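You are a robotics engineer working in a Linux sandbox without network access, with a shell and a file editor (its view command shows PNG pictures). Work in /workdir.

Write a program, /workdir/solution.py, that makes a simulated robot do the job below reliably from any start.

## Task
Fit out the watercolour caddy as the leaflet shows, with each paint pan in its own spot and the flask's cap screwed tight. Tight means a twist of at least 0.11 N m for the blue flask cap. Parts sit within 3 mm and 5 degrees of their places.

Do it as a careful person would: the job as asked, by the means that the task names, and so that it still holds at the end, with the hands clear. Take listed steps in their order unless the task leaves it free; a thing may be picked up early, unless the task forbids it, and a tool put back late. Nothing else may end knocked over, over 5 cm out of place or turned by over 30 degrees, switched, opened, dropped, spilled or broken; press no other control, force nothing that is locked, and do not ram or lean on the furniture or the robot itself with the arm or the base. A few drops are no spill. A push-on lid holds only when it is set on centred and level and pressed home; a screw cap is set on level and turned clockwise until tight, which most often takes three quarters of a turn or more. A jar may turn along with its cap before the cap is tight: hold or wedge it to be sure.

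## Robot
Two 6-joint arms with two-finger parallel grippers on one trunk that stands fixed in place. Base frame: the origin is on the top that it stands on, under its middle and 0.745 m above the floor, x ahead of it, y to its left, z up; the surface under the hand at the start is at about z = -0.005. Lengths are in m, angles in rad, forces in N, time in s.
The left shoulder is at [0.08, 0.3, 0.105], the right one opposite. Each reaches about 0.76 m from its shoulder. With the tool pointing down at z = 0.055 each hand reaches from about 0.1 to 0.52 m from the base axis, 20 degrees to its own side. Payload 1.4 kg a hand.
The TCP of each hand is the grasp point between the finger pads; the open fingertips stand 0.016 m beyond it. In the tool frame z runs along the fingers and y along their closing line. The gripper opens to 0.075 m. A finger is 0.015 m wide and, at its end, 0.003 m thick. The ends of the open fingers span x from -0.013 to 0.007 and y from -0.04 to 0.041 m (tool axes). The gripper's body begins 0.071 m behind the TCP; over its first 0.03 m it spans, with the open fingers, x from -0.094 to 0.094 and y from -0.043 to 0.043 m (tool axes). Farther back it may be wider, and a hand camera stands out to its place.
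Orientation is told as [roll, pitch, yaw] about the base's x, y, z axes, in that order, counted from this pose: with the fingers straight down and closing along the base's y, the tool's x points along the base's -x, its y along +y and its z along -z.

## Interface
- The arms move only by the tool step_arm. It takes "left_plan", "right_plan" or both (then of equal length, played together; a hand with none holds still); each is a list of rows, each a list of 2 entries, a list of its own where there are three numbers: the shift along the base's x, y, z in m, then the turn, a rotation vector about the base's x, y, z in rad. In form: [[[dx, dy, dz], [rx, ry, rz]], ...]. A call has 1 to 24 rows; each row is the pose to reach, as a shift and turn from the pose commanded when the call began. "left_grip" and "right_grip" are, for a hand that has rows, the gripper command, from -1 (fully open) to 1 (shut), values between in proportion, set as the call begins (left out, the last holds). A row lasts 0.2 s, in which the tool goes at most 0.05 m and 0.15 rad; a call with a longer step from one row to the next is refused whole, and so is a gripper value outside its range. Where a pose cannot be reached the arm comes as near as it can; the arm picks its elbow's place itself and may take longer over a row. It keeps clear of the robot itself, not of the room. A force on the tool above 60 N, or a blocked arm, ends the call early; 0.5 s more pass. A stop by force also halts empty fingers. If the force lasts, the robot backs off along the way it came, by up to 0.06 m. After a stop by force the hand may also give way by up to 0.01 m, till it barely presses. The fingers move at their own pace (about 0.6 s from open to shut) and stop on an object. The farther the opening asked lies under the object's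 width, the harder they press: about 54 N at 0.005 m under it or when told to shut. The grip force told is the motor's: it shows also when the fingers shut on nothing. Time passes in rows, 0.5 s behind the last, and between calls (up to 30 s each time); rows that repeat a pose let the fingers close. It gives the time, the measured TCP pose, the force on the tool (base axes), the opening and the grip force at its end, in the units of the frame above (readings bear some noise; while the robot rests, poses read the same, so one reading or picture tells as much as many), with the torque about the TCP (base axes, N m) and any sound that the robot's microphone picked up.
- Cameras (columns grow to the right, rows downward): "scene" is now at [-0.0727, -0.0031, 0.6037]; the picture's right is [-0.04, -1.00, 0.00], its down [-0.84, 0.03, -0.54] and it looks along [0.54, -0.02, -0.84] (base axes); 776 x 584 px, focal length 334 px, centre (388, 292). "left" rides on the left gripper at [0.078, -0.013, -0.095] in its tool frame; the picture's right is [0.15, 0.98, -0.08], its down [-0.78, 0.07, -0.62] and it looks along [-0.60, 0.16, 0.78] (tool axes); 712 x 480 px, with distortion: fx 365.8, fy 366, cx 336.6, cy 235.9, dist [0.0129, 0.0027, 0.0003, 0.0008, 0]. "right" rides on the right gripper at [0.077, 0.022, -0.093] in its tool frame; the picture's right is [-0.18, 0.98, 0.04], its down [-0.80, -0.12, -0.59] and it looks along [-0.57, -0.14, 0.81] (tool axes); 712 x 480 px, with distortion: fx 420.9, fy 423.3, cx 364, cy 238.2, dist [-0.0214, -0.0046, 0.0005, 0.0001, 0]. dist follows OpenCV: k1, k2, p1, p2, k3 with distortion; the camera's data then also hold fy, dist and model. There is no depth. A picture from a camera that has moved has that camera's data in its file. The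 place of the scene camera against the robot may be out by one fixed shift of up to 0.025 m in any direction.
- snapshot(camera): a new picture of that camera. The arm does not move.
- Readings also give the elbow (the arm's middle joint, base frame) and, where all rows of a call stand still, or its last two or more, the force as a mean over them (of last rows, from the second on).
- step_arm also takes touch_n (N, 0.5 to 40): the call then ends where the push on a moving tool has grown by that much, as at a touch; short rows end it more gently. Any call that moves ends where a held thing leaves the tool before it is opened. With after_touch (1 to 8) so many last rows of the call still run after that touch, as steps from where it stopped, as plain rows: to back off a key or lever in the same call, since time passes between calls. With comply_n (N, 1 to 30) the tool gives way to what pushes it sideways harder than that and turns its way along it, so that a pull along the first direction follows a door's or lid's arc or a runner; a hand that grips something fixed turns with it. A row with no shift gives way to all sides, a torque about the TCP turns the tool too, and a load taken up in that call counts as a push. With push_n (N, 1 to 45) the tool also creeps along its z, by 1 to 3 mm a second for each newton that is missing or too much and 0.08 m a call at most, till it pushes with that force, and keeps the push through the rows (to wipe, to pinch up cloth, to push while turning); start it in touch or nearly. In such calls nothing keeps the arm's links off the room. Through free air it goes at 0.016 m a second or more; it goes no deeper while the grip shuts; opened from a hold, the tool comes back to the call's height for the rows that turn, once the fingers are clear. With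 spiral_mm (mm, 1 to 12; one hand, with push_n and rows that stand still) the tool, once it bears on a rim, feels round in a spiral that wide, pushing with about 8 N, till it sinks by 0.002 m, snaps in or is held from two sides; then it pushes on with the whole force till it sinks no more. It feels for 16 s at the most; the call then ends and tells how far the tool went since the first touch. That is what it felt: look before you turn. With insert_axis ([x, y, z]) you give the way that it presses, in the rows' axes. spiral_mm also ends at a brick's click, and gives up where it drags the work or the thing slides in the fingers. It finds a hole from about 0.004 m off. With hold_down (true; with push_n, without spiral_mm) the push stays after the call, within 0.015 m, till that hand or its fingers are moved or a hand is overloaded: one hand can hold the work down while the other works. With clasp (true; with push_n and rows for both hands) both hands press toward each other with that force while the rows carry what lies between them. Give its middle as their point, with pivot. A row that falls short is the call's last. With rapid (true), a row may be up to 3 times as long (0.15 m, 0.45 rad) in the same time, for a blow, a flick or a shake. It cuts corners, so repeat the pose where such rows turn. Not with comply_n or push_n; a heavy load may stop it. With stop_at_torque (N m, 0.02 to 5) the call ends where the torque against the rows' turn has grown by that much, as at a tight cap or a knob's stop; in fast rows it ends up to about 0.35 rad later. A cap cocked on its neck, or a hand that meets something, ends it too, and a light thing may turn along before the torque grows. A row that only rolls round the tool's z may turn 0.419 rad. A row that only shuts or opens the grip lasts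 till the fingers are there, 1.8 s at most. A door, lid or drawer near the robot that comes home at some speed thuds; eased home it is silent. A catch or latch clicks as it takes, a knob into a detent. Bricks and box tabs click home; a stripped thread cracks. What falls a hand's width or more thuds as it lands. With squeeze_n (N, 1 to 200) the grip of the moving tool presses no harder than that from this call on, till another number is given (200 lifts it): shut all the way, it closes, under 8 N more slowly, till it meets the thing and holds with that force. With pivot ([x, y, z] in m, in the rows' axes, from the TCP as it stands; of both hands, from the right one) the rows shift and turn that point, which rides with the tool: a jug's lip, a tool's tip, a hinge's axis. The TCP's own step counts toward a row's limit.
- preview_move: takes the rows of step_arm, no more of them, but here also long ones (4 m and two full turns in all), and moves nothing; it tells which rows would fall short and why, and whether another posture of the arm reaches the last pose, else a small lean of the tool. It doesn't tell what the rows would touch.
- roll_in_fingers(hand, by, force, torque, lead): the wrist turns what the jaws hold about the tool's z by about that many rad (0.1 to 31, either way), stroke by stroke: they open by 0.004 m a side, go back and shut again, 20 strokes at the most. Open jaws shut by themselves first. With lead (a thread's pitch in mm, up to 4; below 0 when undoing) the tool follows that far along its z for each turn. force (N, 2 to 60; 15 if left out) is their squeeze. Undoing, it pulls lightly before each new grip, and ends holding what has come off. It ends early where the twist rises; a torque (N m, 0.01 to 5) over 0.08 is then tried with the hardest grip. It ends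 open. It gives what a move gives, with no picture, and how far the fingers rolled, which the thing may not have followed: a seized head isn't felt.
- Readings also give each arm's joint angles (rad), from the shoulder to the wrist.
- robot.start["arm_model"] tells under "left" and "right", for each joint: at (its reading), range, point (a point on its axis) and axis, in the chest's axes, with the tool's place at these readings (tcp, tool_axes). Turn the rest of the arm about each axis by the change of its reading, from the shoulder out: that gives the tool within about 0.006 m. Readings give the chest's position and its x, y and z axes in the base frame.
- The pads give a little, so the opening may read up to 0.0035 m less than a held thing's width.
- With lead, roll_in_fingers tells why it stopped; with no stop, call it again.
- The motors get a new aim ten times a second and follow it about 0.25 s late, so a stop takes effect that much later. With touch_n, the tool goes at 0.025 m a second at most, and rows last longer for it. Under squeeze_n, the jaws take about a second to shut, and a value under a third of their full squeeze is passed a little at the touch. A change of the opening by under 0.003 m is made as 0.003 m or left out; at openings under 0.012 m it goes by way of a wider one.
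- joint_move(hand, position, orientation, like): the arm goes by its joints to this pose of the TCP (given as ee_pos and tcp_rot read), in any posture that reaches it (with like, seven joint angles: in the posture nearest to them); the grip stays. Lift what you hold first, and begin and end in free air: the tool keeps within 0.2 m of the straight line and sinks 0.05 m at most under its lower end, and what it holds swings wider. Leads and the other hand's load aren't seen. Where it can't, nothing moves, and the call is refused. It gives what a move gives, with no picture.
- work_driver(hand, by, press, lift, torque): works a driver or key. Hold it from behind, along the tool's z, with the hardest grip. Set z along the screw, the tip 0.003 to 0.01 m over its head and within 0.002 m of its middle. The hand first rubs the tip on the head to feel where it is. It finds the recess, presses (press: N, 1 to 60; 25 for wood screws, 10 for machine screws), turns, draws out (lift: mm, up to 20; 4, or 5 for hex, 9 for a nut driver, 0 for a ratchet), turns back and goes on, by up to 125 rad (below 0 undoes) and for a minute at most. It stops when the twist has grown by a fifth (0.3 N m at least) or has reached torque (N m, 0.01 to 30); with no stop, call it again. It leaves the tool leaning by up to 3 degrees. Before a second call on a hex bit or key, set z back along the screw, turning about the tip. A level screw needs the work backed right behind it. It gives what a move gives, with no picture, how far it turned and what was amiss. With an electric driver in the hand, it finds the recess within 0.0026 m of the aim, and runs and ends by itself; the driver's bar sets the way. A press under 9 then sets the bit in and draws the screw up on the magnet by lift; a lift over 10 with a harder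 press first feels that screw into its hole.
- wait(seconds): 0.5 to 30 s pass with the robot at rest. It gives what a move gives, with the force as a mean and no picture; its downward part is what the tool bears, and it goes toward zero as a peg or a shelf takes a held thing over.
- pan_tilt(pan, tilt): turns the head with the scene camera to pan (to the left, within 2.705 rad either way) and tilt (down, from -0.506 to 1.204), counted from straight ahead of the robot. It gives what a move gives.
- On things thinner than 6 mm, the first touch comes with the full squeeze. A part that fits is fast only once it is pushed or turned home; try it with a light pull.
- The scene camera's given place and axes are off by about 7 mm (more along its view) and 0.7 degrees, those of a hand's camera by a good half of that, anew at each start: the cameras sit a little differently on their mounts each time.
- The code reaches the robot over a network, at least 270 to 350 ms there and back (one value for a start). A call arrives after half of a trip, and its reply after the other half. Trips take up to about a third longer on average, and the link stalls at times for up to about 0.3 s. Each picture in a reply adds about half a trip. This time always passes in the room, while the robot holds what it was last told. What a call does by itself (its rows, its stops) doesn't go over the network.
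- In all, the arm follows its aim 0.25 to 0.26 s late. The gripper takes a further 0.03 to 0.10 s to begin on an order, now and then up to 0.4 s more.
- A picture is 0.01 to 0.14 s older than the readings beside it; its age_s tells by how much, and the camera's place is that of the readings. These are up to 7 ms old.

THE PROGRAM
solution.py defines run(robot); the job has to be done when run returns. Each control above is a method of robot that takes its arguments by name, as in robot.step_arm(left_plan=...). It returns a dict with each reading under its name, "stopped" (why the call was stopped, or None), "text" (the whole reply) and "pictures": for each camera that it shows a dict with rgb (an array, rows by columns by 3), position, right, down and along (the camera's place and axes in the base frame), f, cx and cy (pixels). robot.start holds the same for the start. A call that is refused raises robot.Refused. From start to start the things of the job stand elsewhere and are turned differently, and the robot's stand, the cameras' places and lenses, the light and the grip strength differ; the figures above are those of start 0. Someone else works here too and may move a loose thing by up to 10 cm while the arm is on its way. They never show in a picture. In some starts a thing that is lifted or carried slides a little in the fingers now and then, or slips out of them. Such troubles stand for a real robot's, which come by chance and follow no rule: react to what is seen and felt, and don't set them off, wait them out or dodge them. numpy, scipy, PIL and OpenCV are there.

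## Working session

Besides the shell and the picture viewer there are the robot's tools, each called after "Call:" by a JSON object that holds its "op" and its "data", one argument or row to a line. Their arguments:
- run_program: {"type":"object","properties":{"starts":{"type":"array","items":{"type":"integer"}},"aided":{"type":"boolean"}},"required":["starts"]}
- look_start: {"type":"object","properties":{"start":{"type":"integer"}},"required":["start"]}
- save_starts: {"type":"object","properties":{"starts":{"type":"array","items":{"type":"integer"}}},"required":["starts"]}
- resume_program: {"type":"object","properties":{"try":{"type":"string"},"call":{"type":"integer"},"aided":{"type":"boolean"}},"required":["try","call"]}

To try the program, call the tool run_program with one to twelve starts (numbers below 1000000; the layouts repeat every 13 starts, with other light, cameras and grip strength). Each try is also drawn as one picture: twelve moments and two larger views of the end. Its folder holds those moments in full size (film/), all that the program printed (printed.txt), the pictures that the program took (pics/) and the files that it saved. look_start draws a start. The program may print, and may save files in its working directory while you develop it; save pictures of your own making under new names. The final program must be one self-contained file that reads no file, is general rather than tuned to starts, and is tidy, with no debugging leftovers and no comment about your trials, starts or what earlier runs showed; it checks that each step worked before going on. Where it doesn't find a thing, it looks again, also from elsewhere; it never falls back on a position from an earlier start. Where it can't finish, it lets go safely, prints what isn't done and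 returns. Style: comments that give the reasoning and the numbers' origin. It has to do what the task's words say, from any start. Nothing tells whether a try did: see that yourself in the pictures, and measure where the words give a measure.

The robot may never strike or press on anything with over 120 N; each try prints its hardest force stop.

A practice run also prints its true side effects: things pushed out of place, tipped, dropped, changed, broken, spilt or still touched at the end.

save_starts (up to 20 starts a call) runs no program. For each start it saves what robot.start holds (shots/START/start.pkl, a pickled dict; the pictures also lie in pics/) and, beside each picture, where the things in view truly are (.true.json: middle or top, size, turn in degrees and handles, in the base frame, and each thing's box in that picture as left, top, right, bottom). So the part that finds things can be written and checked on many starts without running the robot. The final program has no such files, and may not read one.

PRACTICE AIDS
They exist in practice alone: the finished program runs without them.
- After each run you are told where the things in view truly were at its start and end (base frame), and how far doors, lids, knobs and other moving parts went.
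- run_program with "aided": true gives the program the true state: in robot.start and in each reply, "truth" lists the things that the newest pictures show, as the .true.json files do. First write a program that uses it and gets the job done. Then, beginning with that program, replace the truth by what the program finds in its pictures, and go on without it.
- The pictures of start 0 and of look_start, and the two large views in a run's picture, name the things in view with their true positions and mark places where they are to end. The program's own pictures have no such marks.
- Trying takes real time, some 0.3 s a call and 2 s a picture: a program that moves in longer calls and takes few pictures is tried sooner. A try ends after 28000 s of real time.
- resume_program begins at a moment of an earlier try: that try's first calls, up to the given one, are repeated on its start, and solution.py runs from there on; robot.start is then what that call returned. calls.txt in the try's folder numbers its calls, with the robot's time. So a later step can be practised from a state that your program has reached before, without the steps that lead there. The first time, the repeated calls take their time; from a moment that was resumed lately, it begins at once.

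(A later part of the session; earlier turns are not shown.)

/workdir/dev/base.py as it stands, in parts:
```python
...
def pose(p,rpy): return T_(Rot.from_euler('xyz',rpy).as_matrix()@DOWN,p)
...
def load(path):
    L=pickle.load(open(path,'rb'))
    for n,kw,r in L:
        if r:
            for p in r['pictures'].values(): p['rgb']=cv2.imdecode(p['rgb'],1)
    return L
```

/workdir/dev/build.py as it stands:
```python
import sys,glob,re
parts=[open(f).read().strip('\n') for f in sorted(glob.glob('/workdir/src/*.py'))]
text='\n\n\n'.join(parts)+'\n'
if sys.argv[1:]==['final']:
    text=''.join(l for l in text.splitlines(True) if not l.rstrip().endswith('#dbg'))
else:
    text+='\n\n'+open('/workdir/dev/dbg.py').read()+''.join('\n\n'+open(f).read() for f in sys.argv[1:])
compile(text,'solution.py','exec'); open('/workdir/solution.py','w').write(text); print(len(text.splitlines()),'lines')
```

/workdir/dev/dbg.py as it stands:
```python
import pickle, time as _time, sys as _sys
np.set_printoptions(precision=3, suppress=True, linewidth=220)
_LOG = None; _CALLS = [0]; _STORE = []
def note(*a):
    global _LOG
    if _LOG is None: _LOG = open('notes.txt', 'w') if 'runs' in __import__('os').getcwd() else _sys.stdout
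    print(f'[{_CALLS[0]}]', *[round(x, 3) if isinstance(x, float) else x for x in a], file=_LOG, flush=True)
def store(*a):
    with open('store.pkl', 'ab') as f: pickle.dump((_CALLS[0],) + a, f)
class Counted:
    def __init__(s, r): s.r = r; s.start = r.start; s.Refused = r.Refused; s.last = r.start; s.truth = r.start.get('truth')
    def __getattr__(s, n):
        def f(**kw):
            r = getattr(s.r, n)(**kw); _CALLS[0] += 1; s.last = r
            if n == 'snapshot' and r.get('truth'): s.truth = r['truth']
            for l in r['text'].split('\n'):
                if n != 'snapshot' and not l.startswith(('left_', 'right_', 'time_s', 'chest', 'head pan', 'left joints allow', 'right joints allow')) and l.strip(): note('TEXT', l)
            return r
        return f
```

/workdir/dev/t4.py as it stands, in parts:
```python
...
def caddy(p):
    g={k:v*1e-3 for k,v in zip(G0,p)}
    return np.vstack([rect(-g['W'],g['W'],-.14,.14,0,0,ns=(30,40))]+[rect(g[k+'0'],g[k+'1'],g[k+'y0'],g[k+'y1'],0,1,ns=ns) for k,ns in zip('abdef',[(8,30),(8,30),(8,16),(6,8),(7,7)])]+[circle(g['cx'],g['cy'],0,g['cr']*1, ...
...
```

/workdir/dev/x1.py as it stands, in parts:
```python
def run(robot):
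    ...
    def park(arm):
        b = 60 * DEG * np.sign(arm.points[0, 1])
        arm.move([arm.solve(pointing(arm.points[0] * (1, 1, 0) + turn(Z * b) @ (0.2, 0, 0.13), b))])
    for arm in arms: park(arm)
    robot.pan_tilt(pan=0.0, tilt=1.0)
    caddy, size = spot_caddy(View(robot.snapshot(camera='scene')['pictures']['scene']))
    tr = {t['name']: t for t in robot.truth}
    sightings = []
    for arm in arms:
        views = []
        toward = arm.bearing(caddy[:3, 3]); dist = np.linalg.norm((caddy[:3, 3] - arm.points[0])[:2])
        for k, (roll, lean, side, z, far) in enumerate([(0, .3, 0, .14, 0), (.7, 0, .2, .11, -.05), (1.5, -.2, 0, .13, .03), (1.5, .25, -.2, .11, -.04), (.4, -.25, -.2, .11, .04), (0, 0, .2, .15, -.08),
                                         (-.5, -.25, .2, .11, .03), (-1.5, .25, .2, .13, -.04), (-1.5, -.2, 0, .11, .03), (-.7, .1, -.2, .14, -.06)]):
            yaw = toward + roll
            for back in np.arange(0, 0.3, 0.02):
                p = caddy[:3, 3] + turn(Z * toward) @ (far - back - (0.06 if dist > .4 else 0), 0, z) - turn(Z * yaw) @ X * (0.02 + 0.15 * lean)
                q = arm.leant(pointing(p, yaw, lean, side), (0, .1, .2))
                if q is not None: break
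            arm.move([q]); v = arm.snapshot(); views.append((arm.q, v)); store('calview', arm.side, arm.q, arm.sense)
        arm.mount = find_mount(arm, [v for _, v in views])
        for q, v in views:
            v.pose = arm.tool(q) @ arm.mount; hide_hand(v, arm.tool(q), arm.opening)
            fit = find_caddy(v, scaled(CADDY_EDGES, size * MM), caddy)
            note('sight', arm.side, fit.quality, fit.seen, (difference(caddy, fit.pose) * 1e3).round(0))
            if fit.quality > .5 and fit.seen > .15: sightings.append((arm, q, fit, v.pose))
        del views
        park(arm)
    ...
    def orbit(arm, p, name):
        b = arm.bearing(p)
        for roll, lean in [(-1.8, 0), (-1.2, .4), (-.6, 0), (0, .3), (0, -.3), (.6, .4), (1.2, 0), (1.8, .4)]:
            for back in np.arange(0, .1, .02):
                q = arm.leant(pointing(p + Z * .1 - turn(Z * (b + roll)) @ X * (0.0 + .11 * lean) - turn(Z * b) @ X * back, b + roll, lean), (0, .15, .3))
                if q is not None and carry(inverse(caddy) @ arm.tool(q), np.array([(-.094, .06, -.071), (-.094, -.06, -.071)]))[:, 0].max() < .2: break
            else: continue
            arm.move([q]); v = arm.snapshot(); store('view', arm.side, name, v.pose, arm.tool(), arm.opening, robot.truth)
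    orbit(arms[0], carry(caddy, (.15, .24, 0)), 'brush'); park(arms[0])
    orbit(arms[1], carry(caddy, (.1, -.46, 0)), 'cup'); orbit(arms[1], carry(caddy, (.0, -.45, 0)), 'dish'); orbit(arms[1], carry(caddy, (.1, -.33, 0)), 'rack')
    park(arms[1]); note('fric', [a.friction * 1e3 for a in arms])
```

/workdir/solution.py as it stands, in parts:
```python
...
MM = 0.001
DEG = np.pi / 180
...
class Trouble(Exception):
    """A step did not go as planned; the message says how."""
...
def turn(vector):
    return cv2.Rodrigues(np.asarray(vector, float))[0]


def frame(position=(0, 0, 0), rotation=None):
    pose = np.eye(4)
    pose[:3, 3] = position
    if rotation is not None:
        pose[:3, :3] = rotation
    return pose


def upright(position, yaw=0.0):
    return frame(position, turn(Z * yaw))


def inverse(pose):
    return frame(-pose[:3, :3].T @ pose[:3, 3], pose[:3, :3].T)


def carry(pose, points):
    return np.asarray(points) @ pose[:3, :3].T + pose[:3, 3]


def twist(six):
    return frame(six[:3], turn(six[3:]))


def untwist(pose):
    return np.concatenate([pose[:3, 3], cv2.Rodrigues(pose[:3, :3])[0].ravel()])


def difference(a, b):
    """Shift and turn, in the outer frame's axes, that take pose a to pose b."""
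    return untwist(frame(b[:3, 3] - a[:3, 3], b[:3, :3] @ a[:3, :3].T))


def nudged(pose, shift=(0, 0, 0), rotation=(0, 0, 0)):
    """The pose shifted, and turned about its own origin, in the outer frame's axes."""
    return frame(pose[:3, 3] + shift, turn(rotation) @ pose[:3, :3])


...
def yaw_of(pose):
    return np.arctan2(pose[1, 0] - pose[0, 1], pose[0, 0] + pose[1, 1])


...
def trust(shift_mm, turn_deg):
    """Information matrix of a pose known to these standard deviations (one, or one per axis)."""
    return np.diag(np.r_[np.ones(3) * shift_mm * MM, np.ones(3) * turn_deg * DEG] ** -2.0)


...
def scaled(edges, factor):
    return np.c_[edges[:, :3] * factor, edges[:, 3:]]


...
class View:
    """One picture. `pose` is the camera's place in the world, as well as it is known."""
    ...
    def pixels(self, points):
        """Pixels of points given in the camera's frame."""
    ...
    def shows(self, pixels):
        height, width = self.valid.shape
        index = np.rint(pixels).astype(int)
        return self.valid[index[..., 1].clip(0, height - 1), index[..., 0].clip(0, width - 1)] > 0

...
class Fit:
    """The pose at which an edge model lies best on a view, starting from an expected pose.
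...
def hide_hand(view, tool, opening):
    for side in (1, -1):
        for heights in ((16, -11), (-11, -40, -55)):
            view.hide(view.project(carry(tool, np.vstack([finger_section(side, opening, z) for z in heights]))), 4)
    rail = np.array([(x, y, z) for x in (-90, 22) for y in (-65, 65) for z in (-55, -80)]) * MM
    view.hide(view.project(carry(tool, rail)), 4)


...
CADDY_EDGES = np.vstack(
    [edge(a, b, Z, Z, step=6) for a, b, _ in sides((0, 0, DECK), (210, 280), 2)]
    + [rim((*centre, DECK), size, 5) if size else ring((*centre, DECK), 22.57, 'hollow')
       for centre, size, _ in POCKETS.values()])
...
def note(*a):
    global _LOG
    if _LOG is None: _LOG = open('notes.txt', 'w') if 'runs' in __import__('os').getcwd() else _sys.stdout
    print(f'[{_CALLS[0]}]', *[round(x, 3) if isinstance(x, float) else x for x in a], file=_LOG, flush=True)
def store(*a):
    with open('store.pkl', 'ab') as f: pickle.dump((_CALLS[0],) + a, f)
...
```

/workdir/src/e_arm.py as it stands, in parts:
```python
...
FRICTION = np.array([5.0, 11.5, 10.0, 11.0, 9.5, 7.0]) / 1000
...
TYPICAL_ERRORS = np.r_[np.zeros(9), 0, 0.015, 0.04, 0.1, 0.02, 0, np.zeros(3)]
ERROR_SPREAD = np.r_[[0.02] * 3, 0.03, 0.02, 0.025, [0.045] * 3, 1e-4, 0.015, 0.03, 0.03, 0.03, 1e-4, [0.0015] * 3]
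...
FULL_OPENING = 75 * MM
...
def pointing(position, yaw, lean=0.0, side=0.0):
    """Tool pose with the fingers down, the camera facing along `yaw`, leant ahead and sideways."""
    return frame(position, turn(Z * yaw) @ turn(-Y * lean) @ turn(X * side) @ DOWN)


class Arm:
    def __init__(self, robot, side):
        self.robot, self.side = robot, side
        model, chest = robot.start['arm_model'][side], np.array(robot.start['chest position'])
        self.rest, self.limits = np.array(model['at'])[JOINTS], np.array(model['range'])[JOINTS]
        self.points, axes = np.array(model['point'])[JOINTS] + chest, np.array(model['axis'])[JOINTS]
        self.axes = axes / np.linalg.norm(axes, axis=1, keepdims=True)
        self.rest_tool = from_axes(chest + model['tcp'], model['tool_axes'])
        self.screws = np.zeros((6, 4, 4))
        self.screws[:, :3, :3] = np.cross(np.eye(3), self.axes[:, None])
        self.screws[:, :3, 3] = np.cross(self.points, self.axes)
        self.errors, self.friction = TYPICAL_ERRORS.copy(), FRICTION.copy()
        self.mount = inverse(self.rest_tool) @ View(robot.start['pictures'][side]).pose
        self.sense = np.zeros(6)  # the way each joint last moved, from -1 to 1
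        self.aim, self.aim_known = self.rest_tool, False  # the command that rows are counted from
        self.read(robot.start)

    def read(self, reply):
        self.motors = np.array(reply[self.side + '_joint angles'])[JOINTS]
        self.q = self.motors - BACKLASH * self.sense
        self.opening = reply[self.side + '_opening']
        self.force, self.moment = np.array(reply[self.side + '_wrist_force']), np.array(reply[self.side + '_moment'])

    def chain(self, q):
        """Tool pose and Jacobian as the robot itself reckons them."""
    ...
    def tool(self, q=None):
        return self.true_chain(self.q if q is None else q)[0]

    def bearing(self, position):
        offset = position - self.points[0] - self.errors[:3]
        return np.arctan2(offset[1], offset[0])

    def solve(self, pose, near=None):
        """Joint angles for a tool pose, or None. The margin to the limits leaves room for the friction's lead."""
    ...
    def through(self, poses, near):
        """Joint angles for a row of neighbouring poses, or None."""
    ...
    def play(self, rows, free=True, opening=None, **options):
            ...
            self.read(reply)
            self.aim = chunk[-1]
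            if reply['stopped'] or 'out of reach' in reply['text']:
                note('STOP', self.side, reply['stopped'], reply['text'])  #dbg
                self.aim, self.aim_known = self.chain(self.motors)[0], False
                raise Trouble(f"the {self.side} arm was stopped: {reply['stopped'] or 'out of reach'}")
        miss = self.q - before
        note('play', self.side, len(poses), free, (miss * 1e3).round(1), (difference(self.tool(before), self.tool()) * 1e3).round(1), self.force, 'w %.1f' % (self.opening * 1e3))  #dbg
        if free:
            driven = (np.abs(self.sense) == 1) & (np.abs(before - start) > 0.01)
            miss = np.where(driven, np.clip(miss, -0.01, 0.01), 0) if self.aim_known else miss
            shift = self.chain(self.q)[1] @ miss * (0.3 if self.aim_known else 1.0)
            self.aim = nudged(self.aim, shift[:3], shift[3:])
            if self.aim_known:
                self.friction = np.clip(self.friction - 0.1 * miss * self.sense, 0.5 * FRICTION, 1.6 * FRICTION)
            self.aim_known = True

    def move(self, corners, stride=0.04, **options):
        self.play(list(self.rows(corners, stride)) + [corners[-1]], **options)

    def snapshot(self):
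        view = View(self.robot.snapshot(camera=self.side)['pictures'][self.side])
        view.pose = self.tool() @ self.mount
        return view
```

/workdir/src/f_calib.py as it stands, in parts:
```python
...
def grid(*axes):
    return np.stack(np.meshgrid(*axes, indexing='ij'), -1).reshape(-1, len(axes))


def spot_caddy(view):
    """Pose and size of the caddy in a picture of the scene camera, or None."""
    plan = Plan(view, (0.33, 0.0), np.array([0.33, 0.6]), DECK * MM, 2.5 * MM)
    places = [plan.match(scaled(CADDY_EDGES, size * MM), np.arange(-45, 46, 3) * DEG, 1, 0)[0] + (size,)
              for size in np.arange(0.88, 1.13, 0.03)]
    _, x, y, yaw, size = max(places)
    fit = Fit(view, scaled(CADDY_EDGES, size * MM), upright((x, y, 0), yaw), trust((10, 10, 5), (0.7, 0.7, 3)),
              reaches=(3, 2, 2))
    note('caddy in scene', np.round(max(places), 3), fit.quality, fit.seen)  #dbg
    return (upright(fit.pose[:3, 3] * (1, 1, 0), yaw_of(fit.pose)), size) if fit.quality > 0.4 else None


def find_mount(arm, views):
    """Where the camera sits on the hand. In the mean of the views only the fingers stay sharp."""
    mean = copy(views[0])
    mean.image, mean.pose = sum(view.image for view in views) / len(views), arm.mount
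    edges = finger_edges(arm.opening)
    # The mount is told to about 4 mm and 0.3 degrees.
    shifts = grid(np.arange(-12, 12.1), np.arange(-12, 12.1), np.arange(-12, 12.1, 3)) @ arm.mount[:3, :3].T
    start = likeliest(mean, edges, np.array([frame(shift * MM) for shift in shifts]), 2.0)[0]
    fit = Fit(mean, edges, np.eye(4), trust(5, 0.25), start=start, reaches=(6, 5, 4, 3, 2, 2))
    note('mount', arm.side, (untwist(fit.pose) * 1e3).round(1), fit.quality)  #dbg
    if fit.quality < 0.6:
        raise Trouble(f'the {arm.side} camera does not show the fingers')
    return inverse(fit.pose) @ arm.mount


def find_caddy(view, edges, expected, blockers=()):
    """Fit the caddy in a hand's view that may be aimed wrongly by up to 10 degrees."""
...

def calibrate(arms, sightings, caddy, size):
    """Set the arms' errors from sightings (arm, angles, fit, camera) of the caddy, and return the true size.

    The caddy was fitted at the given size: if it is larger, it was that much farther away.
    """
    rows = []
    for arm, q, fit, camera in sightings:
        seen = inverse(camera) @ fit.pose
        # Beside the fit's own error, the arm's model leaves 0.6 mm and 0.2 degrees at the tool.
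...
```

```bash
cd /workdir && python3 - <<'E'
s=open('src/e_arm.py').read()
s=s.replace("""        self.mount = inverse(self.rest_tool) @ View(robot.start['pictures'][side]).pose
""","""        self.sample_view = View(robot.start['pictures'][side])
        self.mount = inverse(self.rest_tool) @ self.sample_view.pose
        hide_hand(self.sample_view, self.rest_tool, FULL_OPENING)
""")
s=s.replace("""    def snapshot(self):""","""    def would_see(self, q, points):
        \"\"\"Which of the points the camera would show past the open fingers.\"\"\"
        in_camera = carry(inverse(self.tool(q) @ self.mount), points)
        return self.sample_view.shows(self.sample_view.pixels(in_camera)) & (in_camera[:, 2] > 0)

    def snapshot(self):""")
open('src/e_arm.py','w').write(s)
s=open('src/f_calib.py').read()
s=s.replace('''def find_mount(''','''# Roll, lean, sideways lean, height and greatest reach of the calibration views. They differ enough
# for each joint's error to show by itself; the fingers stay above the tallest part.
STANCES = [(0.0, 0.5, 0.0, 0.15, 0.24), (0.7, 0.1, 0.2, 0.11, 0.42), (1.6, -0.2, 0.0, 0.12, 0.45),
           (1.5, 0.25, -0.25, 0.11, 0.32), (0.4, 0.3, -0.2, 0.11, 0.45), (0.0, 0.0, 0.2, 0.14, 0.3),
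           (-0.5, 0.3, 0.2, 0.11, 0.22), (-0.7, -0.2, -0.2, 0.11, 0.42), (-1.6, -0.2, 0.0, 0.12, 0.45),
           (-1.5, 0.25, 0.25, 0.13, 0.34)]


def calibration_postures(arm, caddy):
    """For each stance, the joint angles from which most of the caddy shows."""
    marks = carry(caddy, CADDY_EDGES[::5, :3] * MM)
    postures = []
    for roll, lean, side, height, reach in STANCES:
        choices = []
        for radius, bearing in grid(np.arange(reach, 0.17, -0.03), arm.bearing(caddy[:3, 3]) + np.arange(-0.6, 0.61, 0.1)):
            position = arm.base() + turn(Z * bearing) @ (radius, 0, height)
            q = arm.solve(pointing(position, bearing + roll, lean, side))
            if q is not None and abs(carry(inverse(caddy), position)[0]) < 0.09:
                choices.append((arm.would_see(q, marks).mean() + radius, q))
        if choices:
            postures.append(max(choices, key=lambda choice: choice[0])[1])
    return postures


def find_mount(''')
s=s.replace("for size in np.arange(0.88, 1.13, 0.03)]","for size in np.arange(0.9, 1.13, 0.05)]").replace("np.arange(-45, 46, 3) * DEG, 1, 0)","np.arange(-42, 43, 3) * DEG, 1, 0)").replace("DECK * MM, 2.5 * MM)","DECK * MM, 3 * MM)")
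open('src/f_calib.py','w').write(s)
s=open('src/e_arm.py').read()
s=s.replace("""    def bearing(self, position):
        offset = position - self.points[0] - self.errors[:3]
""","""    def base(self):
        return (self.points[0] + self.errors[:3]) * (1, 1, 0)

    def bearing(self, position):
        offset = position - self.base()
""")
open('src/e_arm.py','w').write(s)
s=open('dev/x1.py').read()
a=s.index("        toward = arm"); b=s.index("            arm.move([q]); v = arm.snapshot(); views")
s=s[:a]+"        for q in calibration_postures(arm, caddy):\n"+s[b:]
open('dev/x1.py','w').write(s)
E
python3 dev/build.py dev/x1.py && python3 - <<'E'
import solution as S, pickle, time, numpy as np, sys
sys.path.insert(0,'dev'); import base,glob
class R: pass
for i in (0,1,6,9):
    r=R(); r.start=pickle.load(open(f'shots/{i}/start.pkl','rb')); T=pickle.load(open('dev/truth.pkl','rb'))[i]['walnut watercolour caddy']; c=S.upright((*T['centre'][:2],0),np.radians(T['yaw']+90))
    for h in ('left','right'):
        a=S.Arm(r,h); t=time.time(); P=S.calibration_postures(a,c); print(i,h,len(P),np.array([a.would_see(q,S.carry(c,S.CADDY_EDGES[:,:3]*.001)).mean() for q in P]).round(2),np.array([np.linalg.norm((a.tool(q)[:3,3]-a.base())[:2]) for q in P]).round(2),round(time.time()-t,1))
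E
grep -h -E "sight|mount|TEXT" runs/006_start26/notes.txt runs/006_start32/notes.txt; grep play runs/006_start26/notes.txt | head -14
```

```text
751 lines
0 left 10 [0.87 0.83 0.64 0.77 0.87 0.8  0.81 0.54 0.6  0.92] [0.21 0.36 0.39 0.32 0.24 0.27 0.22 0.24 0.33 0.25] 0.6
0 right 8 [0.86 0.51 0.9  0.62 0.64 0.07 0.55 0.69] [0.24 0.36 0.36 0.3  0.22 0.24 0.42 0.34] 1.1
1 left 10 [0.83 0.83 0.64 0.81 0.75 0.85 0.78 0.45 0.61 0.92] [0.24 0.33 0.42 0.29 0.3  0.27 0.22 0.24 0.39 0.28] 0.6
1 right 8 [0.95 0.6  0.89 0.58 0.77 0.09 0.47 0.55] [0.24 0.36 0.3  0.3  0.22 0.24 0.42 0.34] 1.1
6 left 10 [0.63 0.87 0.66 0.76 0.78 0.8  0.66 0.67 0.62 0.81] [0.18 0.21 0.3  0.23 0.18 0.18 0.19 0.24 0.27 0.19] 0.6
6 right 5 [0.26 0.81 0.37 0.24 0.04] [0.36 0.45 0.3  0.42 0.34] 1.1
9 left 10 [0.82 0.88 0.69 0.79 0.85 0.82 0.77 0.62 0.7  0.89] [0.18 0.24 0.33 0.23 0.18 0.21 0.19 0.24 0.18 0.19] 0.6
9 right 8 [0.75 0.35 0.88 0.43 0.23 0.   0.44 0.27] [0.24 0.36 0.39 0.3  0.22 0.24 0.42 0.34] 1.1
[24] mount left [-2.8  1.2  4.4  2.5 -1.6 -1.1] 0.99
[24] sight left 0.924 0.721 [-23.  -9. -18.  -4.  80. -10.]
[24] sight left 0.816 0.719 [-21.  -3. -11.  -6.  79.   6.]
[24] sight left 0.9 0.637 [-27.  -9.  -6. -25.  71.   6.]
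[24] sight left 0.804 0.681 [-20.   6. -19.  11.  75.  -5.]
[24] sight left 0.882 0.434 [-25. -10.  -1. -22.  81.   8.]
[24] sight left 0.896 0.772 [-20.  -6. -18.  -1.  79.   5.]
[24] sight left 0.951 0.378 [-24.  -1.  -8.   1.  84.   3.]
[24] sight left 0.951 0.668 [-32. -20. -13. -18.  84.  -6.]
[24] sight left 0.342 0.434 [-20.   5.   3.  82.  22.  26.]
[24] sight left 0.951 0.757 [-26. -17. -14. -16.  81.   5.]
[24] mount left [ 2.6  3.7 -7.1 -1.4  2.3  0.8] 0.993
[24] sight left 0.937 0.799 [-16. -15.  -3. -32. -23.  -3.]
[24] sight left 0.317 0.737 [-22. -13. -11. -62.  85.   7.]
[24] sight left 0.519 0.732 [-22.  -8.  -5. -26.  48.   9.]
[24] sight left 0.275 0.812 [-24.  -9. -14. -35. 103.  27.]
[24] sight left 0.939 0.675 [-22. -11. -14. -21. -34.  11.]
[24] sight left 0.91 0.827 [-16. -18.  -7. -44. -19.   4.]
[24] sight left 0.935 0.478 [-27. -16. -15. -39. -19.  10.]
[24] sight left 0.947 0.816 [-18. -14.  -3. -15. -34.   3.]
[24] sight left 0.458 0.622 [-30. -18.  -6. -74.  75.   3.]
[24] sight left 0.939 0.907 [-15. -15.  -5. -22. -27.   4.]
[1] play left 13 True [ 0.7 -4.1  3.3 -3.3 10.4 -0.9] [-1.5  0.7 -0.1  8.7  7.  -1.5] [ 0.6 -0.1  0.4] w 75.1
[2] play right 13 True [ 7.6 -2.2  8.5 -5.6  5.3  1.1] [ 0.2  1.  -1.6 -2.1  4.9  6.5] [ 1.8 -0.1  0. ] w 75.1
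[5] play left 18 True [ -7.6   7.   -2.3   6.1 -31.   -9.4] [ -2.1  -2.1  -1.  -17.   23.3 -10.4] [ 0.2  0.9 -0.6] w 75.1
[7] play left 11 True [ -5.4   5.1  -3.2  -1.7  -7.  -10.7] [ 1.1 -0.1 -0.5 -5.8  6.2 -4.1] [-1.   0.7 -1. ] w 75.1
[9] play left 12 True [-0.8 -0.2  1.7  4.1 -3.5  3.3] [-1.1  0.   0.1 -1.1  6.9  4.3] [-1.4  1.1 -0.3] w 75.1
[11] play left 9 True [ -0.3   0.3  -0.1 -10.2   1.   -6.3] [ 1.7 -1.4  0.4 -4.3 -7.1 -5.6] [0.7 0.  1. ] w 75.1
[13] play left 14 True [-3.6 -6.2 11.3 -9.5 -2.8 -1.3] [ 0.3  0.9 -0.5 -4.6 -3.2  2.6] [-0.8 -0.6 -1. ] w 75.1
[15] play left 10 True [ -3.    1.4   1.4 -13.4  -6.2  -4.8] [  2.   -1.9  -1.3 -10.9  -3.1  -1.6] [ 0.7 -0.8  0.2] w 75.1
[17] play left 9 True [  2.4   5.3 -10.2  12.9  -0.8   2.3] [-1.1 -0.4  0.9  4.5  5.5 -0.1] [ 0.1 -0.2 -0.4] w 75.1
[19] play left 14 True [-0.8  3.9 -9.3  4.3  1.3  3.2] [ 1.2  0.1  1.5  0.7 -0.4  4. ] [-0.1  0.2  1.3] w 75.1
[21] play left 9 True [-1.2  4.7  1.3 -2.4 -0.2 -0.4] [ 0.4  0.1 -1.8  2.5  2.6  0.8] [-1.3  0.7 -0.6] w 75.1
[23] play left 12 True [-3.2 -3.   4.9  0.3 -1.7 -3.8] [-0.8  1.  -0.4 -1.2  2.1 -0.3] [ 1.2 -1.1  0.2] w 75.1
[25] play left 24 True [ 2.7 -4.1  1.3 -1.3  1.4  4.1] [ 0.4 -0.3  0.4  4.2 -0.8  1.4] [0.3 0.5 0.6] w 75.1
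[26] play right 22 True [ -5.5  -4.1   1.3  -2.8 -21.   -8.9] [-0.8  0.7  1.2 13.8 11.9  9.3] [ 0.3 -1.  -0.7] w 75.1
```

```bash
cd /workdir && python3 - <<'E'
s=open('src/e_arm.py').read()
a=s.index("        if free:"); b=s.index("    def move(")
s=s[:a]+'''        store('play', self.side, start, np.array(rows), self.q, self.sense, free, self.force, self.moment, self.friction, self.aim, [self.chain(self.q)[0]])  #dbg
        if free:
            # A joint that was hardly driven may rest anywhere within its friction, which tells nothing.
            driven = (np.abs(self.sense) == 1) & (np.abs(before - start) > 0.03)
            beyond = miss - np.clip(miss, -2 * self.friction, 2 * self.friction)
            miss = np.where(driven, miss - beyond, 0)
            shift = self.chain(self.q)[1] @ (beyond + miss * (0.25 if self.aim_known else 1.0))
            self.aim = nudged(self.aim, shift[:3], shift[3:])
            if self.aim_known:
                self.friction = np.clip(self.friction - 0.1 * miss * self.sense, 0.5 * FRICTION, 1.6 * FRICTION)
            self.aim_known = True

'''+s[b:]
open('src/e_arm.py','w').write(s)

s=open('src/f_calib.py').read()
s=s.replace("if q is not None and abs(carry(inverse(caddy), position)[0]) < 0.09:","if q is not None and -0.16 < carry(inverse(caddy), position)[0] < 0.09:")
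s=s.replace("(0.0, 0.5, 0.0, 0.15, 0.24)","(0.2, 0.5, 0.0, 0.15, 0.27)").replace("(-0.5, 0.3, 0.2, 0.11, 0.22), (-0.7, -0.2, -0.2, 0.11, 0.42)","(-0.5, 0.3, 0.2, 0.11, 0.27), (-0.9, 0.0, -0.2, 0.11, 0.42)").replace("(0.0, 0.0, 0.2, 0.14, 0.3)","(0.0, 0.1, 0.2, 0.13, 0.36)")
a=s.index("def calibrate(")
s=s[:a]+'''def fit_errors(sightings, caddy):
    """Set the arms' errors from sightings (arm, angles, fit, camera pose) of the caddy.

    Returns by what factor the caddy is larger than fitted (and so was farther away), and how many
    standard deviations each sighting is off.
    """
    arms = list(dict.fromkeys(sighting[0] for sighting in sightings))
    rows = []
    for arm, q, fit, camera in sightings:
        seen = inverse(camera) @ fit.pose
        # Beside the fit's own error, the arm's model leaves 0.6 mm and 0.2 degrees at the tool.
        in_tool = arm.mount @ seen
        spread = np.array([untwist(inverse(in_tool) @ twist(step) @ in_tool)
                           for step in np.diag([0.6 * MM] * 3 + [0.2 * DEG] * 3)])
        covariance = spread.T @ spread + 2 * np.linalg.inv(fit.information + trust(30, 6))
        rows.append((arm, q, seen, np.linalg.inv(np.linalg.cholesky(covariance))))

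    def misses(unknowns):
        for arm, own in zip(arms, unknowns[1:].reshape(len(arms), -1)):
            arm.errors = TYPICAL_ERRORS + own * ERROR_SPREAD
        growth = 1 + 0.05 * unknowns[0]
        return np.array([weight @ untwist(inverse(frame(seen[:3, 3] * growth, seen[:3, :3]))
                                          @ inverse(arm.tool(q) @ arm.mount) @ caddy)
                         for arm, q, seen, weight in rows])

    unknowns, trusted = np.zeros(1 + len(arms) * len(ERROR_SPREAD)), np.ones((len(rows), 1))
    for _ in range(3):
        unknowns = least_squares(lambda u: np.r_[(misses(u) * trusted).ravel(), u], unknowns, max_nfev=3).x
        wrong = np.sqrt((misses(unknowns) ** 2).mean(1, keepdims=True))
        trusted = 1 / (1 + (wrong / 3) ** 2)
    note('calib', wrong.ravel().round(1), [(arm.errors * 1e3).round(0) for arm in arms])  #dbg
    return 1 + 0.05 * unknowns[0], wrong.ravel()


def sight_caddy(arm, caddy, size):
    """Look at the caddy from all stances and return the good sightings.

    A first round finds it by a wide search wherever that is unmistakable; with the errors that
    follow from those, the second round knows where to expect it in every picture.
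    """
    views = []
    for q in calibration_postures(arm, caddy):
        arm.move([q])
        views.append((arm.q, arm.snapshot()))
    arm.mount = find_mount(arm, [view for _, view in views])
    edges, growth = scaled(CADDY_EDGES, size * MM), 1.0
    for first_round in (True, False):
        sightings = []
        for q, view in views:
            view.pose = arm.tool(q) @ arm.mount
            hide_hand(view, arm.tool(q), arm.opening)
            expected = frame(view.pose[:3, 3] + (caddy[:3, 3] - view.pose[:3, 3]) / growth, caddy[:3, :3])
            fit = (find_caddy(view, edges, expected) if first_round
                   else Fit(view, edges, expected, trust(30, 6), reaches=(10, 8, 5, 3, 2, 2)))
            note('sight', arm.side, fit.quality, fit.seen, (difference(expected, fit.pose) * 1e3).round(0))  #dbg
            if fit.quality > 0.65 and fit.seen > 0.15:
                sightings.append((arm, q, fit, view.pose))
        if len(sightings) < (1 if first_round else 5):
            raise Trouble(f'the {arm.side} camera did not see the caddy well enough')
        growth = fit_errors(sightings, caddy)[0]
    return sightings
'''
open('src/f_calib.py','w').write(s)
s=open('dev/x1.py').read()
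a=s.index("        views = []"); b=s.index("    c = tr[")
s=s[:a]+"        sightings += sight_caddy(arm, caddy, size); park(arm)\n    size *= fit_errors(sightings, caddy)[0]\n"+s[b:]
s=s.replace("""    orbit(arms[0], carry""","""    rng = np.random.default_rng(0); arm = arms[0]
    for i in range(8):
        G = pointing(carry(caddy, (rng.uniform(-.03, .07), rng.uniform(-.03, .11), .075)), yaw_of(caddy) - np.pi / 2)
        q = arm.solve(G)
        if q is None: continue
        arm.move([q]); arm.move([q]); arm.move([q])
        arm.move(arm.through([nudged(G, (0, 0, -.01 * k), np.array([.02, .02, 0]) * k) for k in (1, 2)], q), stride=.008); arm.move([q])
    park(arm)
    orbit(arms[0], carry""")
open('dev/x1.py','w').write(s)
E
python3 dev/build.py dev/x1.py && python3 - <<'E'
import solution as S, pickle, time, numpy as np, sys
class R: pass
for i in (0,1,6,9):
    r=R(); r.start=pickle.load(open(f'shots/{i}/start.pkl','rb')); T=pickle.load(open('dev/truth.pkl','rb'))[i]['walnut watercolour caddy']; c=S.upright((*T['centre'][:2],0),np.radians(T['yaw']+90))
    for h in ('right',):
        a=S.Arm(r,h); t=time.time(); P=S.calibration_postures(a,c); print(i,h,len(P),np.array([a.would_see(q,S.carry(c,S.CADDY_EDGES[:,:3]*.001)).mean() for q in P]).round(2),np.array([np.linalg.norm((a.tool(q)[:3,3]-a.base())[:2]) for q in P]).round(2),round(time.time()-t,1))
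E
```

```text
779 lines
0 right 8 [0.94 0.51 0.9  0.75 0.77 0.24 0.55 0.87] [0.27 0.36 0.36 0.36 0.27 0.3  0.42 0.34] 1.3
1 right 8 [0.94 0.6  0.89 0.76 0.79 0.31 0.47 0.81] [0.24 0.36 0.3  0.36 0.27 0.3  0.42 0.34] 1.2
6 right 8 [0.85 0.26 0.81 0.61 0.63 0.07 0.24 0.29] [0.27 0.36 0.45 0.36 0.27 0.3  0.42 0.34] 1.2
9 right 8 [0.94 0.35 0.88 0.71 0.74 0.13 0.44 0.67] [0.27 0.36 0.39 0.36 0.27 0.3  0.42 0.34] 1.2
```

Call:
{"op": "run_program", "data": {
  "starts": [26,27,32,35],
  "aided": true
}}

```text
start 26: the program ran to its end; ended at 275 s after 143 calls; force stops 0; side effects: none; picture: runs/007_start26/film.png
truly, at the start (base frame, m): walnut watercolour caddy middle [0.305, 0.12, 0.024], turned -97.0 degrees; black pan rack middle [0.453, 0.102, 0.015], turned 83.0 degrees; black pan rack middle [0.409, -0.26, 0.015], turned 83.0 degrees; yellow paint pan middle [0.245, -0.165, 0.015], turned -11.0 degrees; orange paint pan middle [0.41, 0.376, 0.015], turned 71.0 degrees; red paint pan middle [0.336, 0.383, 0.015], turned 143.0 degrees; pink paint pan middle [0.347, -0.268, 0.015], turned -104.0 degrees; purple paint pan middle [0.299, -0.222, 0.015], turned 65.0 degrees; blue paint pan middle [0.289, 0.304, 0.015], turned -61.0 degrees; teal paint pan middle [0.355, 0.334, 0.015], turned 69.0 degrees; green paint pan middle [0.301, -0.181, 0.015], turned -101.0 degrees; beige paint pan middle [0.284, 0.4, 0.015], turned -34.0 degrees; brown paint pan middle [0.407, 0.331, 0.015], turned -109.0 degrees; grey paint pan middle [0.245, -0.22, 0.015], turned -29.0 degrees; black paint pan middle [0.365, -0.184, 0.015], turned 65.0 degrees; square water flask middle [0.337, -0.334, 0.04], turned -154.0 degrees
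truly, at the end (base frame, m): walnut watercolour caddy middle [0.305, 0.12, 0.024], turned -97.0 degrees; black pan rack middle [0.453, 0.102, 0.015], turned 83.0 degrees; black pan rack middle [0.409, -0.26, 0.015], turned 83.0 degrees; yellow paint pan middle [0.245, -0.165, 0.015], turned -11.0 degrees; orange paint pan middle [0.41, 0.376, 0.015], turned 71.0 degrees; red paint pan middle [0.336, 0.383, 0.015], turned 143.0 degrees; pink paint pan middle [0.347, -0.268, 0.015], turned -104.0 degrees; purple paint pan middle [0.299, -0.222, 0.015], turned 65.0 degrees; blue paint pan middle [0.289, 0.304, 0.015], turned -61.0 degrees; teal paint pan middle [0.355, 0.334, 0.015], turned 69.0 degrees; green paint pan middle [0.301, -0.181, 0.015], turned -101.0 degrees; beige paint pan middle [0.284, 0.4, 0.015], turned -34.0 degrees; brown paint pan middle [0.407, 0.331, 0.015], turned -109.0 degrees; grey paint pan middle [0.245, -0.22, 0.015], turned -29.0 degrees; black paint pan middle [0.365, -0.184, 0.015], turned 65.0 degrees; square water flask middle [0.337, -0.334, 0.04], turned -154.0 degrees

start 27: the program crashed; ended at 237 s after 120 calls; force stops 0; side effects: none; picture: runs/007_start27/film.png
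truly, at the start (base frame, m): walnut watercolour caddy middle [0.313, 0.084, 0.018], turned -107.0 degrees; black pan rack middle [0.454, 0.068, 0.01], turned 79.0 degrees; black pan rack middle [0.373, -0.273, 0.01], turned 81.0 degrees; yellow paint pan middle [0.309, -0.237, 0.01], turned 47.0 degrees; orange paint pan middle [0.432, 0.253, 0.01], turned 138.0 degrees; red paint pan middle [0.458, 0.331, 0.01], turned 141.0 degrees; pink paint pan middle [0.338, -0.196, 0.01], turned 82.0 degrees; purple paint pan middle [0.319, 0.356, 0.01], turned 56.0 degrees; blue paint pan middle [0.36, 0.262, 0.01], turned -84.0 degrees; teal paint pan middle [0.291, 0.309, 0.01], turned -168.0 degrees; green paint pan middle [0.223, -0.218, 0.01], turned 78.0 degrees; beige paint pan middle [0.261, -0.25, 0.01], turned -158.0 degrees; brown paint pan middle [0.229, -0.16, 0.01], turned 87.0 degrees; grey paint pan middle [0.357, 0.339, 0.01], turned 147.0 degrees; black paint pan middle [0.286, -0.172, 0.01], turned -152.0 degrees; square water flask middle [0.289, -0.306, 0.033], turned 79.0 degrees
truly, at the end (base frame, m): walnut watercolour caddy middle [0.313, 0.084, 0.018], turned -107.0 degrees; black pan rack middle [0.454, 0.068, 0.01], turned 79.0 degrees; black pan rack middle [0.373, -0.273, 0.01], turned 81.0 degrees; yellow paint pan middle [0.309, -0.237, 0.01], turned 47.0 degrees; orange paint pan middle [0.432, 0.253, 0.01], turned 138.0 degrees; red paint pan middle [0.458, 0.331, 0.01], turned 141.0 degrees; pink paint pan middle [0.338, -0.196, 0.01], turned 82.0 degrees; purple paint pan middle [0.319, 0.356, 0.01], turned 56.0 degrees; blue paint pan middle [0.36, 0.262, 0.01], turned -84.0 degrees; teal paint pan middle [0.291, 0.309, 0.01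], turned -168.0 degrees; green paint pan middle [0.223, -0.218, 0.01], turned 78.0 degrees; beige paint pan middle [0.261, -0.25, 0.01], turned -158.0 degrees; brown paint pan middle [0.229, -0.16, 0.01], turned 87.0 degrees; grey paint pan middle [0.357, 0.339, 0.01], turned 147.0 degrees; black paint pan middle [0.286, -0.172, 0.01], turned -152.0 degrees; square water flask middle [0.289, -0.306, 0.033], turned 79.0 degrees
Traceback (most recent call last):
  File "solution.py", line 778, in run
    orbit(arms[1], carry(caddy, (.1, -.46, 0)), 'cup'); orbit(arms[1], carry(caddy, (.0, -.45, 0)), 'dish'); orbit(arms[1], carry(caddy, (.1, -.33, 0)), 'rack')
                                                        ~~~~~^^^^^^^^^^^^^^^^^^^^^^^^^^^^^^^^^^^^^^^^^^^^^^
  File "solution.py", line 768, in orbit
    arm.move([q]); v = arm.snapshot(); store('view', arm.side, name, v.pose, arm.tool(), arm.opening, robot.truth)
    ~~~~~~~~^^^^^
  File "solution.py", line 580, in move
    self.play(list(self.rows(corners, stride)) + [corners[-1]], **options)
    ~~~~~~~~~^^^^^^^^^^^^^^^^^^^^^^^^^^^^^^^^^^^^^^^^^^^^^^^^^^^^^^^^^^^^^
  File "solution.py", line 564, in play
    raise Trouble(f"the {self.side} arm was stopped: {reply['stopped'] or 'out of reach'}")
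<run_path>.Trouble: the right arm was stopped: out of reach

start 32: the program ran to its end; ended at 278 s after 141 calls; force stops 0; side effects: none; picture: runs/007_start32/film.png
truly, at the start (base frame, m): walnut watercolour caddy middle [0.259, 0.251, 0.018], turned -77.0 degrees; black pan rack middle [0.405, 0.296, 0.01], turned 106.0 degrees; black pan rack middle [0.464, -0.057, 0.01], turned 97.0 degrees; yellow paint pan middle [0.407, -0.039, 0.01], turned 66.0 degrees; orange paint pan middle [0.154, 0.487, 0.01], turned -72.0 degrees; red paint pan middle [0.253, 0.436, 0.01], turned 131.0 degrees; pink paint pan middle [0.369, -0.081, 0.01], turned 78.0 degrees; purple paint pan middle [0.301, -0.024, 0.01], turned 50.0 degrees; blue paint pan middle [0.284, 0.485, 0.01], turned 174.0 degrees; teal paint pan middle [0.389, 0.004, 0.01], turned -78.0 degrees; green paint pan middle [0.188, 0.44, 0.01], turned -153.0 degrees; beige paint pan middle [0.359, -0.034, 0.01], turned -5.0 degrees; brown paint pan middle [0.312, -0.072, 0.01], turned -75.0 degrees; grey paint pan middle [0.221, 0.474, 0.01], turned 16.0 degrees; black paint pan middle [0.306, 0.435, 0.01], turned -172.0 degrees; square water flask middle [0.431, -0.158, 0.032], turned 16.0 degrees
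truly, at the end (base frame, m): walnut watercolour caddy middle [0.259, 0.251, 0.018], turned -77.0 degrees; black pan rack middle [0.405, 0.296, 0.01], turned 106.0 degrees; black pan rack middle [0.464, -0.057, 0.01], turned 97.0 degrees; yellow paint pan middle [0.407, -0.039, 0.01], turned 66.0 degrees; orange paint pan middle [0.154, 0.487, 0.01], turned -72.0 degrees; red paint pan middle [0.253, 0.436, 0.01], turned 131.0 degrees; pink paint pan middle [0.369, -0.081, 0.01], turned 78.0 degrees; purple paint pan middle [0.301, -0.024, 0.01], turned 50.0 degrees; blue paint pan middle [0.284, 0.485, 0.01], turned 174.0 degrees; teal paint pan middle [0.389, 0.004, 0.01], turned -78.0 degrees; green paint pan middle [0.188, 0.44, 0.01], turned -153.0 degrees; beige paint pan middle [0.359, -0.034, 0.01], turned -5.0 degrees; brown paint pan middle [0.312, -0.072, 0.01], turned -75.0 degrees; grey paint pan middle [0.221, 0.474, 0.01], turned 16.0 degrees; black paint pan middle [0.306, 0.435, 0.01], turned -172.0 degrees; square water flask middle [0.431, -0.158, 0.032], turned 16.0 degrees

start 35: the program ran to its end; ended at 284 s after 142 calls; force stops 0; side effects: none; picture: runs/007_start35/film.png
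truly, at the start (base frame, m): walnut watercolour caddy middle [0.266, 0.175, 0.023], turned -83.0 degrees; black pan rack middle [0.414, 0.175, 0.014], turned 98.0 degrees; black pan rack middle [0.441, -0.157, 0.014], turned 91.0 degrees; yellow paint pan middle [0.296, 0.433, 0.014], turned -18.0 degrees; orange paint pan middle [0.267, -0.117, 0.014], turned -130.0 degrees; red paint pan middle [0.27, 0.369, 0.014], turned 148.0 degrees; pink paint pan middle [0.33, -0.159, 0.014], turned 171.0 degrees; purple paint pan middle [0.39, -0.074, 0.014], turned 100.0 degrees; teal paint pan middle [0.206, 0.373, 0.014], turned -152.0 degrees; beige paint pan middle [0.33, -0.115, 0.014], turned -69.0 degrees; brown paint pan middle [0.333, 0.387, 0.014], turned -161.0 degrees; grey paint pan middle [0.388, -0.139, 0.014], turned -97.0 degrees; black paint pan middle [0.288, -0.157, 0.014], turned 119.0 degrees; square water flask middle [0.379, -0.229, 0.037], turned 85.0 degrees; small rinsing cup middle [0.473, -0.271, 0.025], turned 169.0 degrees; twin mixing dish middle [0.295, -0.319, 0.015], turned 18.0 degrees
truly, at the end (base frame, m): walnut watercolour caddy middle [0.266, 0.175, 0.023], turned -83.0 degrees; black pan rack middle [0.414, 0.175, 0.014], turned 98.0 degrees; black pan rack middle [0.441, -0.157, 0.014], turned 91.0 degrees; yellow paint pan middle [0.296, 0.433, 0.014], turned -18.0 degrees; orange paint pan middle [0.267, -0.117, 0.014], turned -130.0 degrees; red paint pan middle [0.27, 0.369, 0.014], turned 148.0 degrees; pink paint pan middle [0.33, -0.159, 0.014], turned 171.0 degrees; purple paint pan middle [0.39, -0.074, 0.014], turned 100.0 degrees; blue paint pan middle [0.187, 0.418, 0.014], turned 167.0 degrees; teal paint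 pan middle [0.206, 0.373, 0.014], turned -152.0 degrees; green paint pan middle [0.233, 0.418, 0.014], turned -147.0 degrees; beige paint pan middle [0.33, -0.115, 0.014], turned -69.0 degrees; brown paint pan middle [0.333, 0.387, 0.014], turned -161.0 degrees; grey paint pan middle [0.388, -0.139, 0.014], turned -97.0 degrees; black paint pan middle [0.288, -0.157, 0.014], turned 119.0 degrees; square water flask middle [0.379, -0.229, 0.037], turned 85.0 degrees
```

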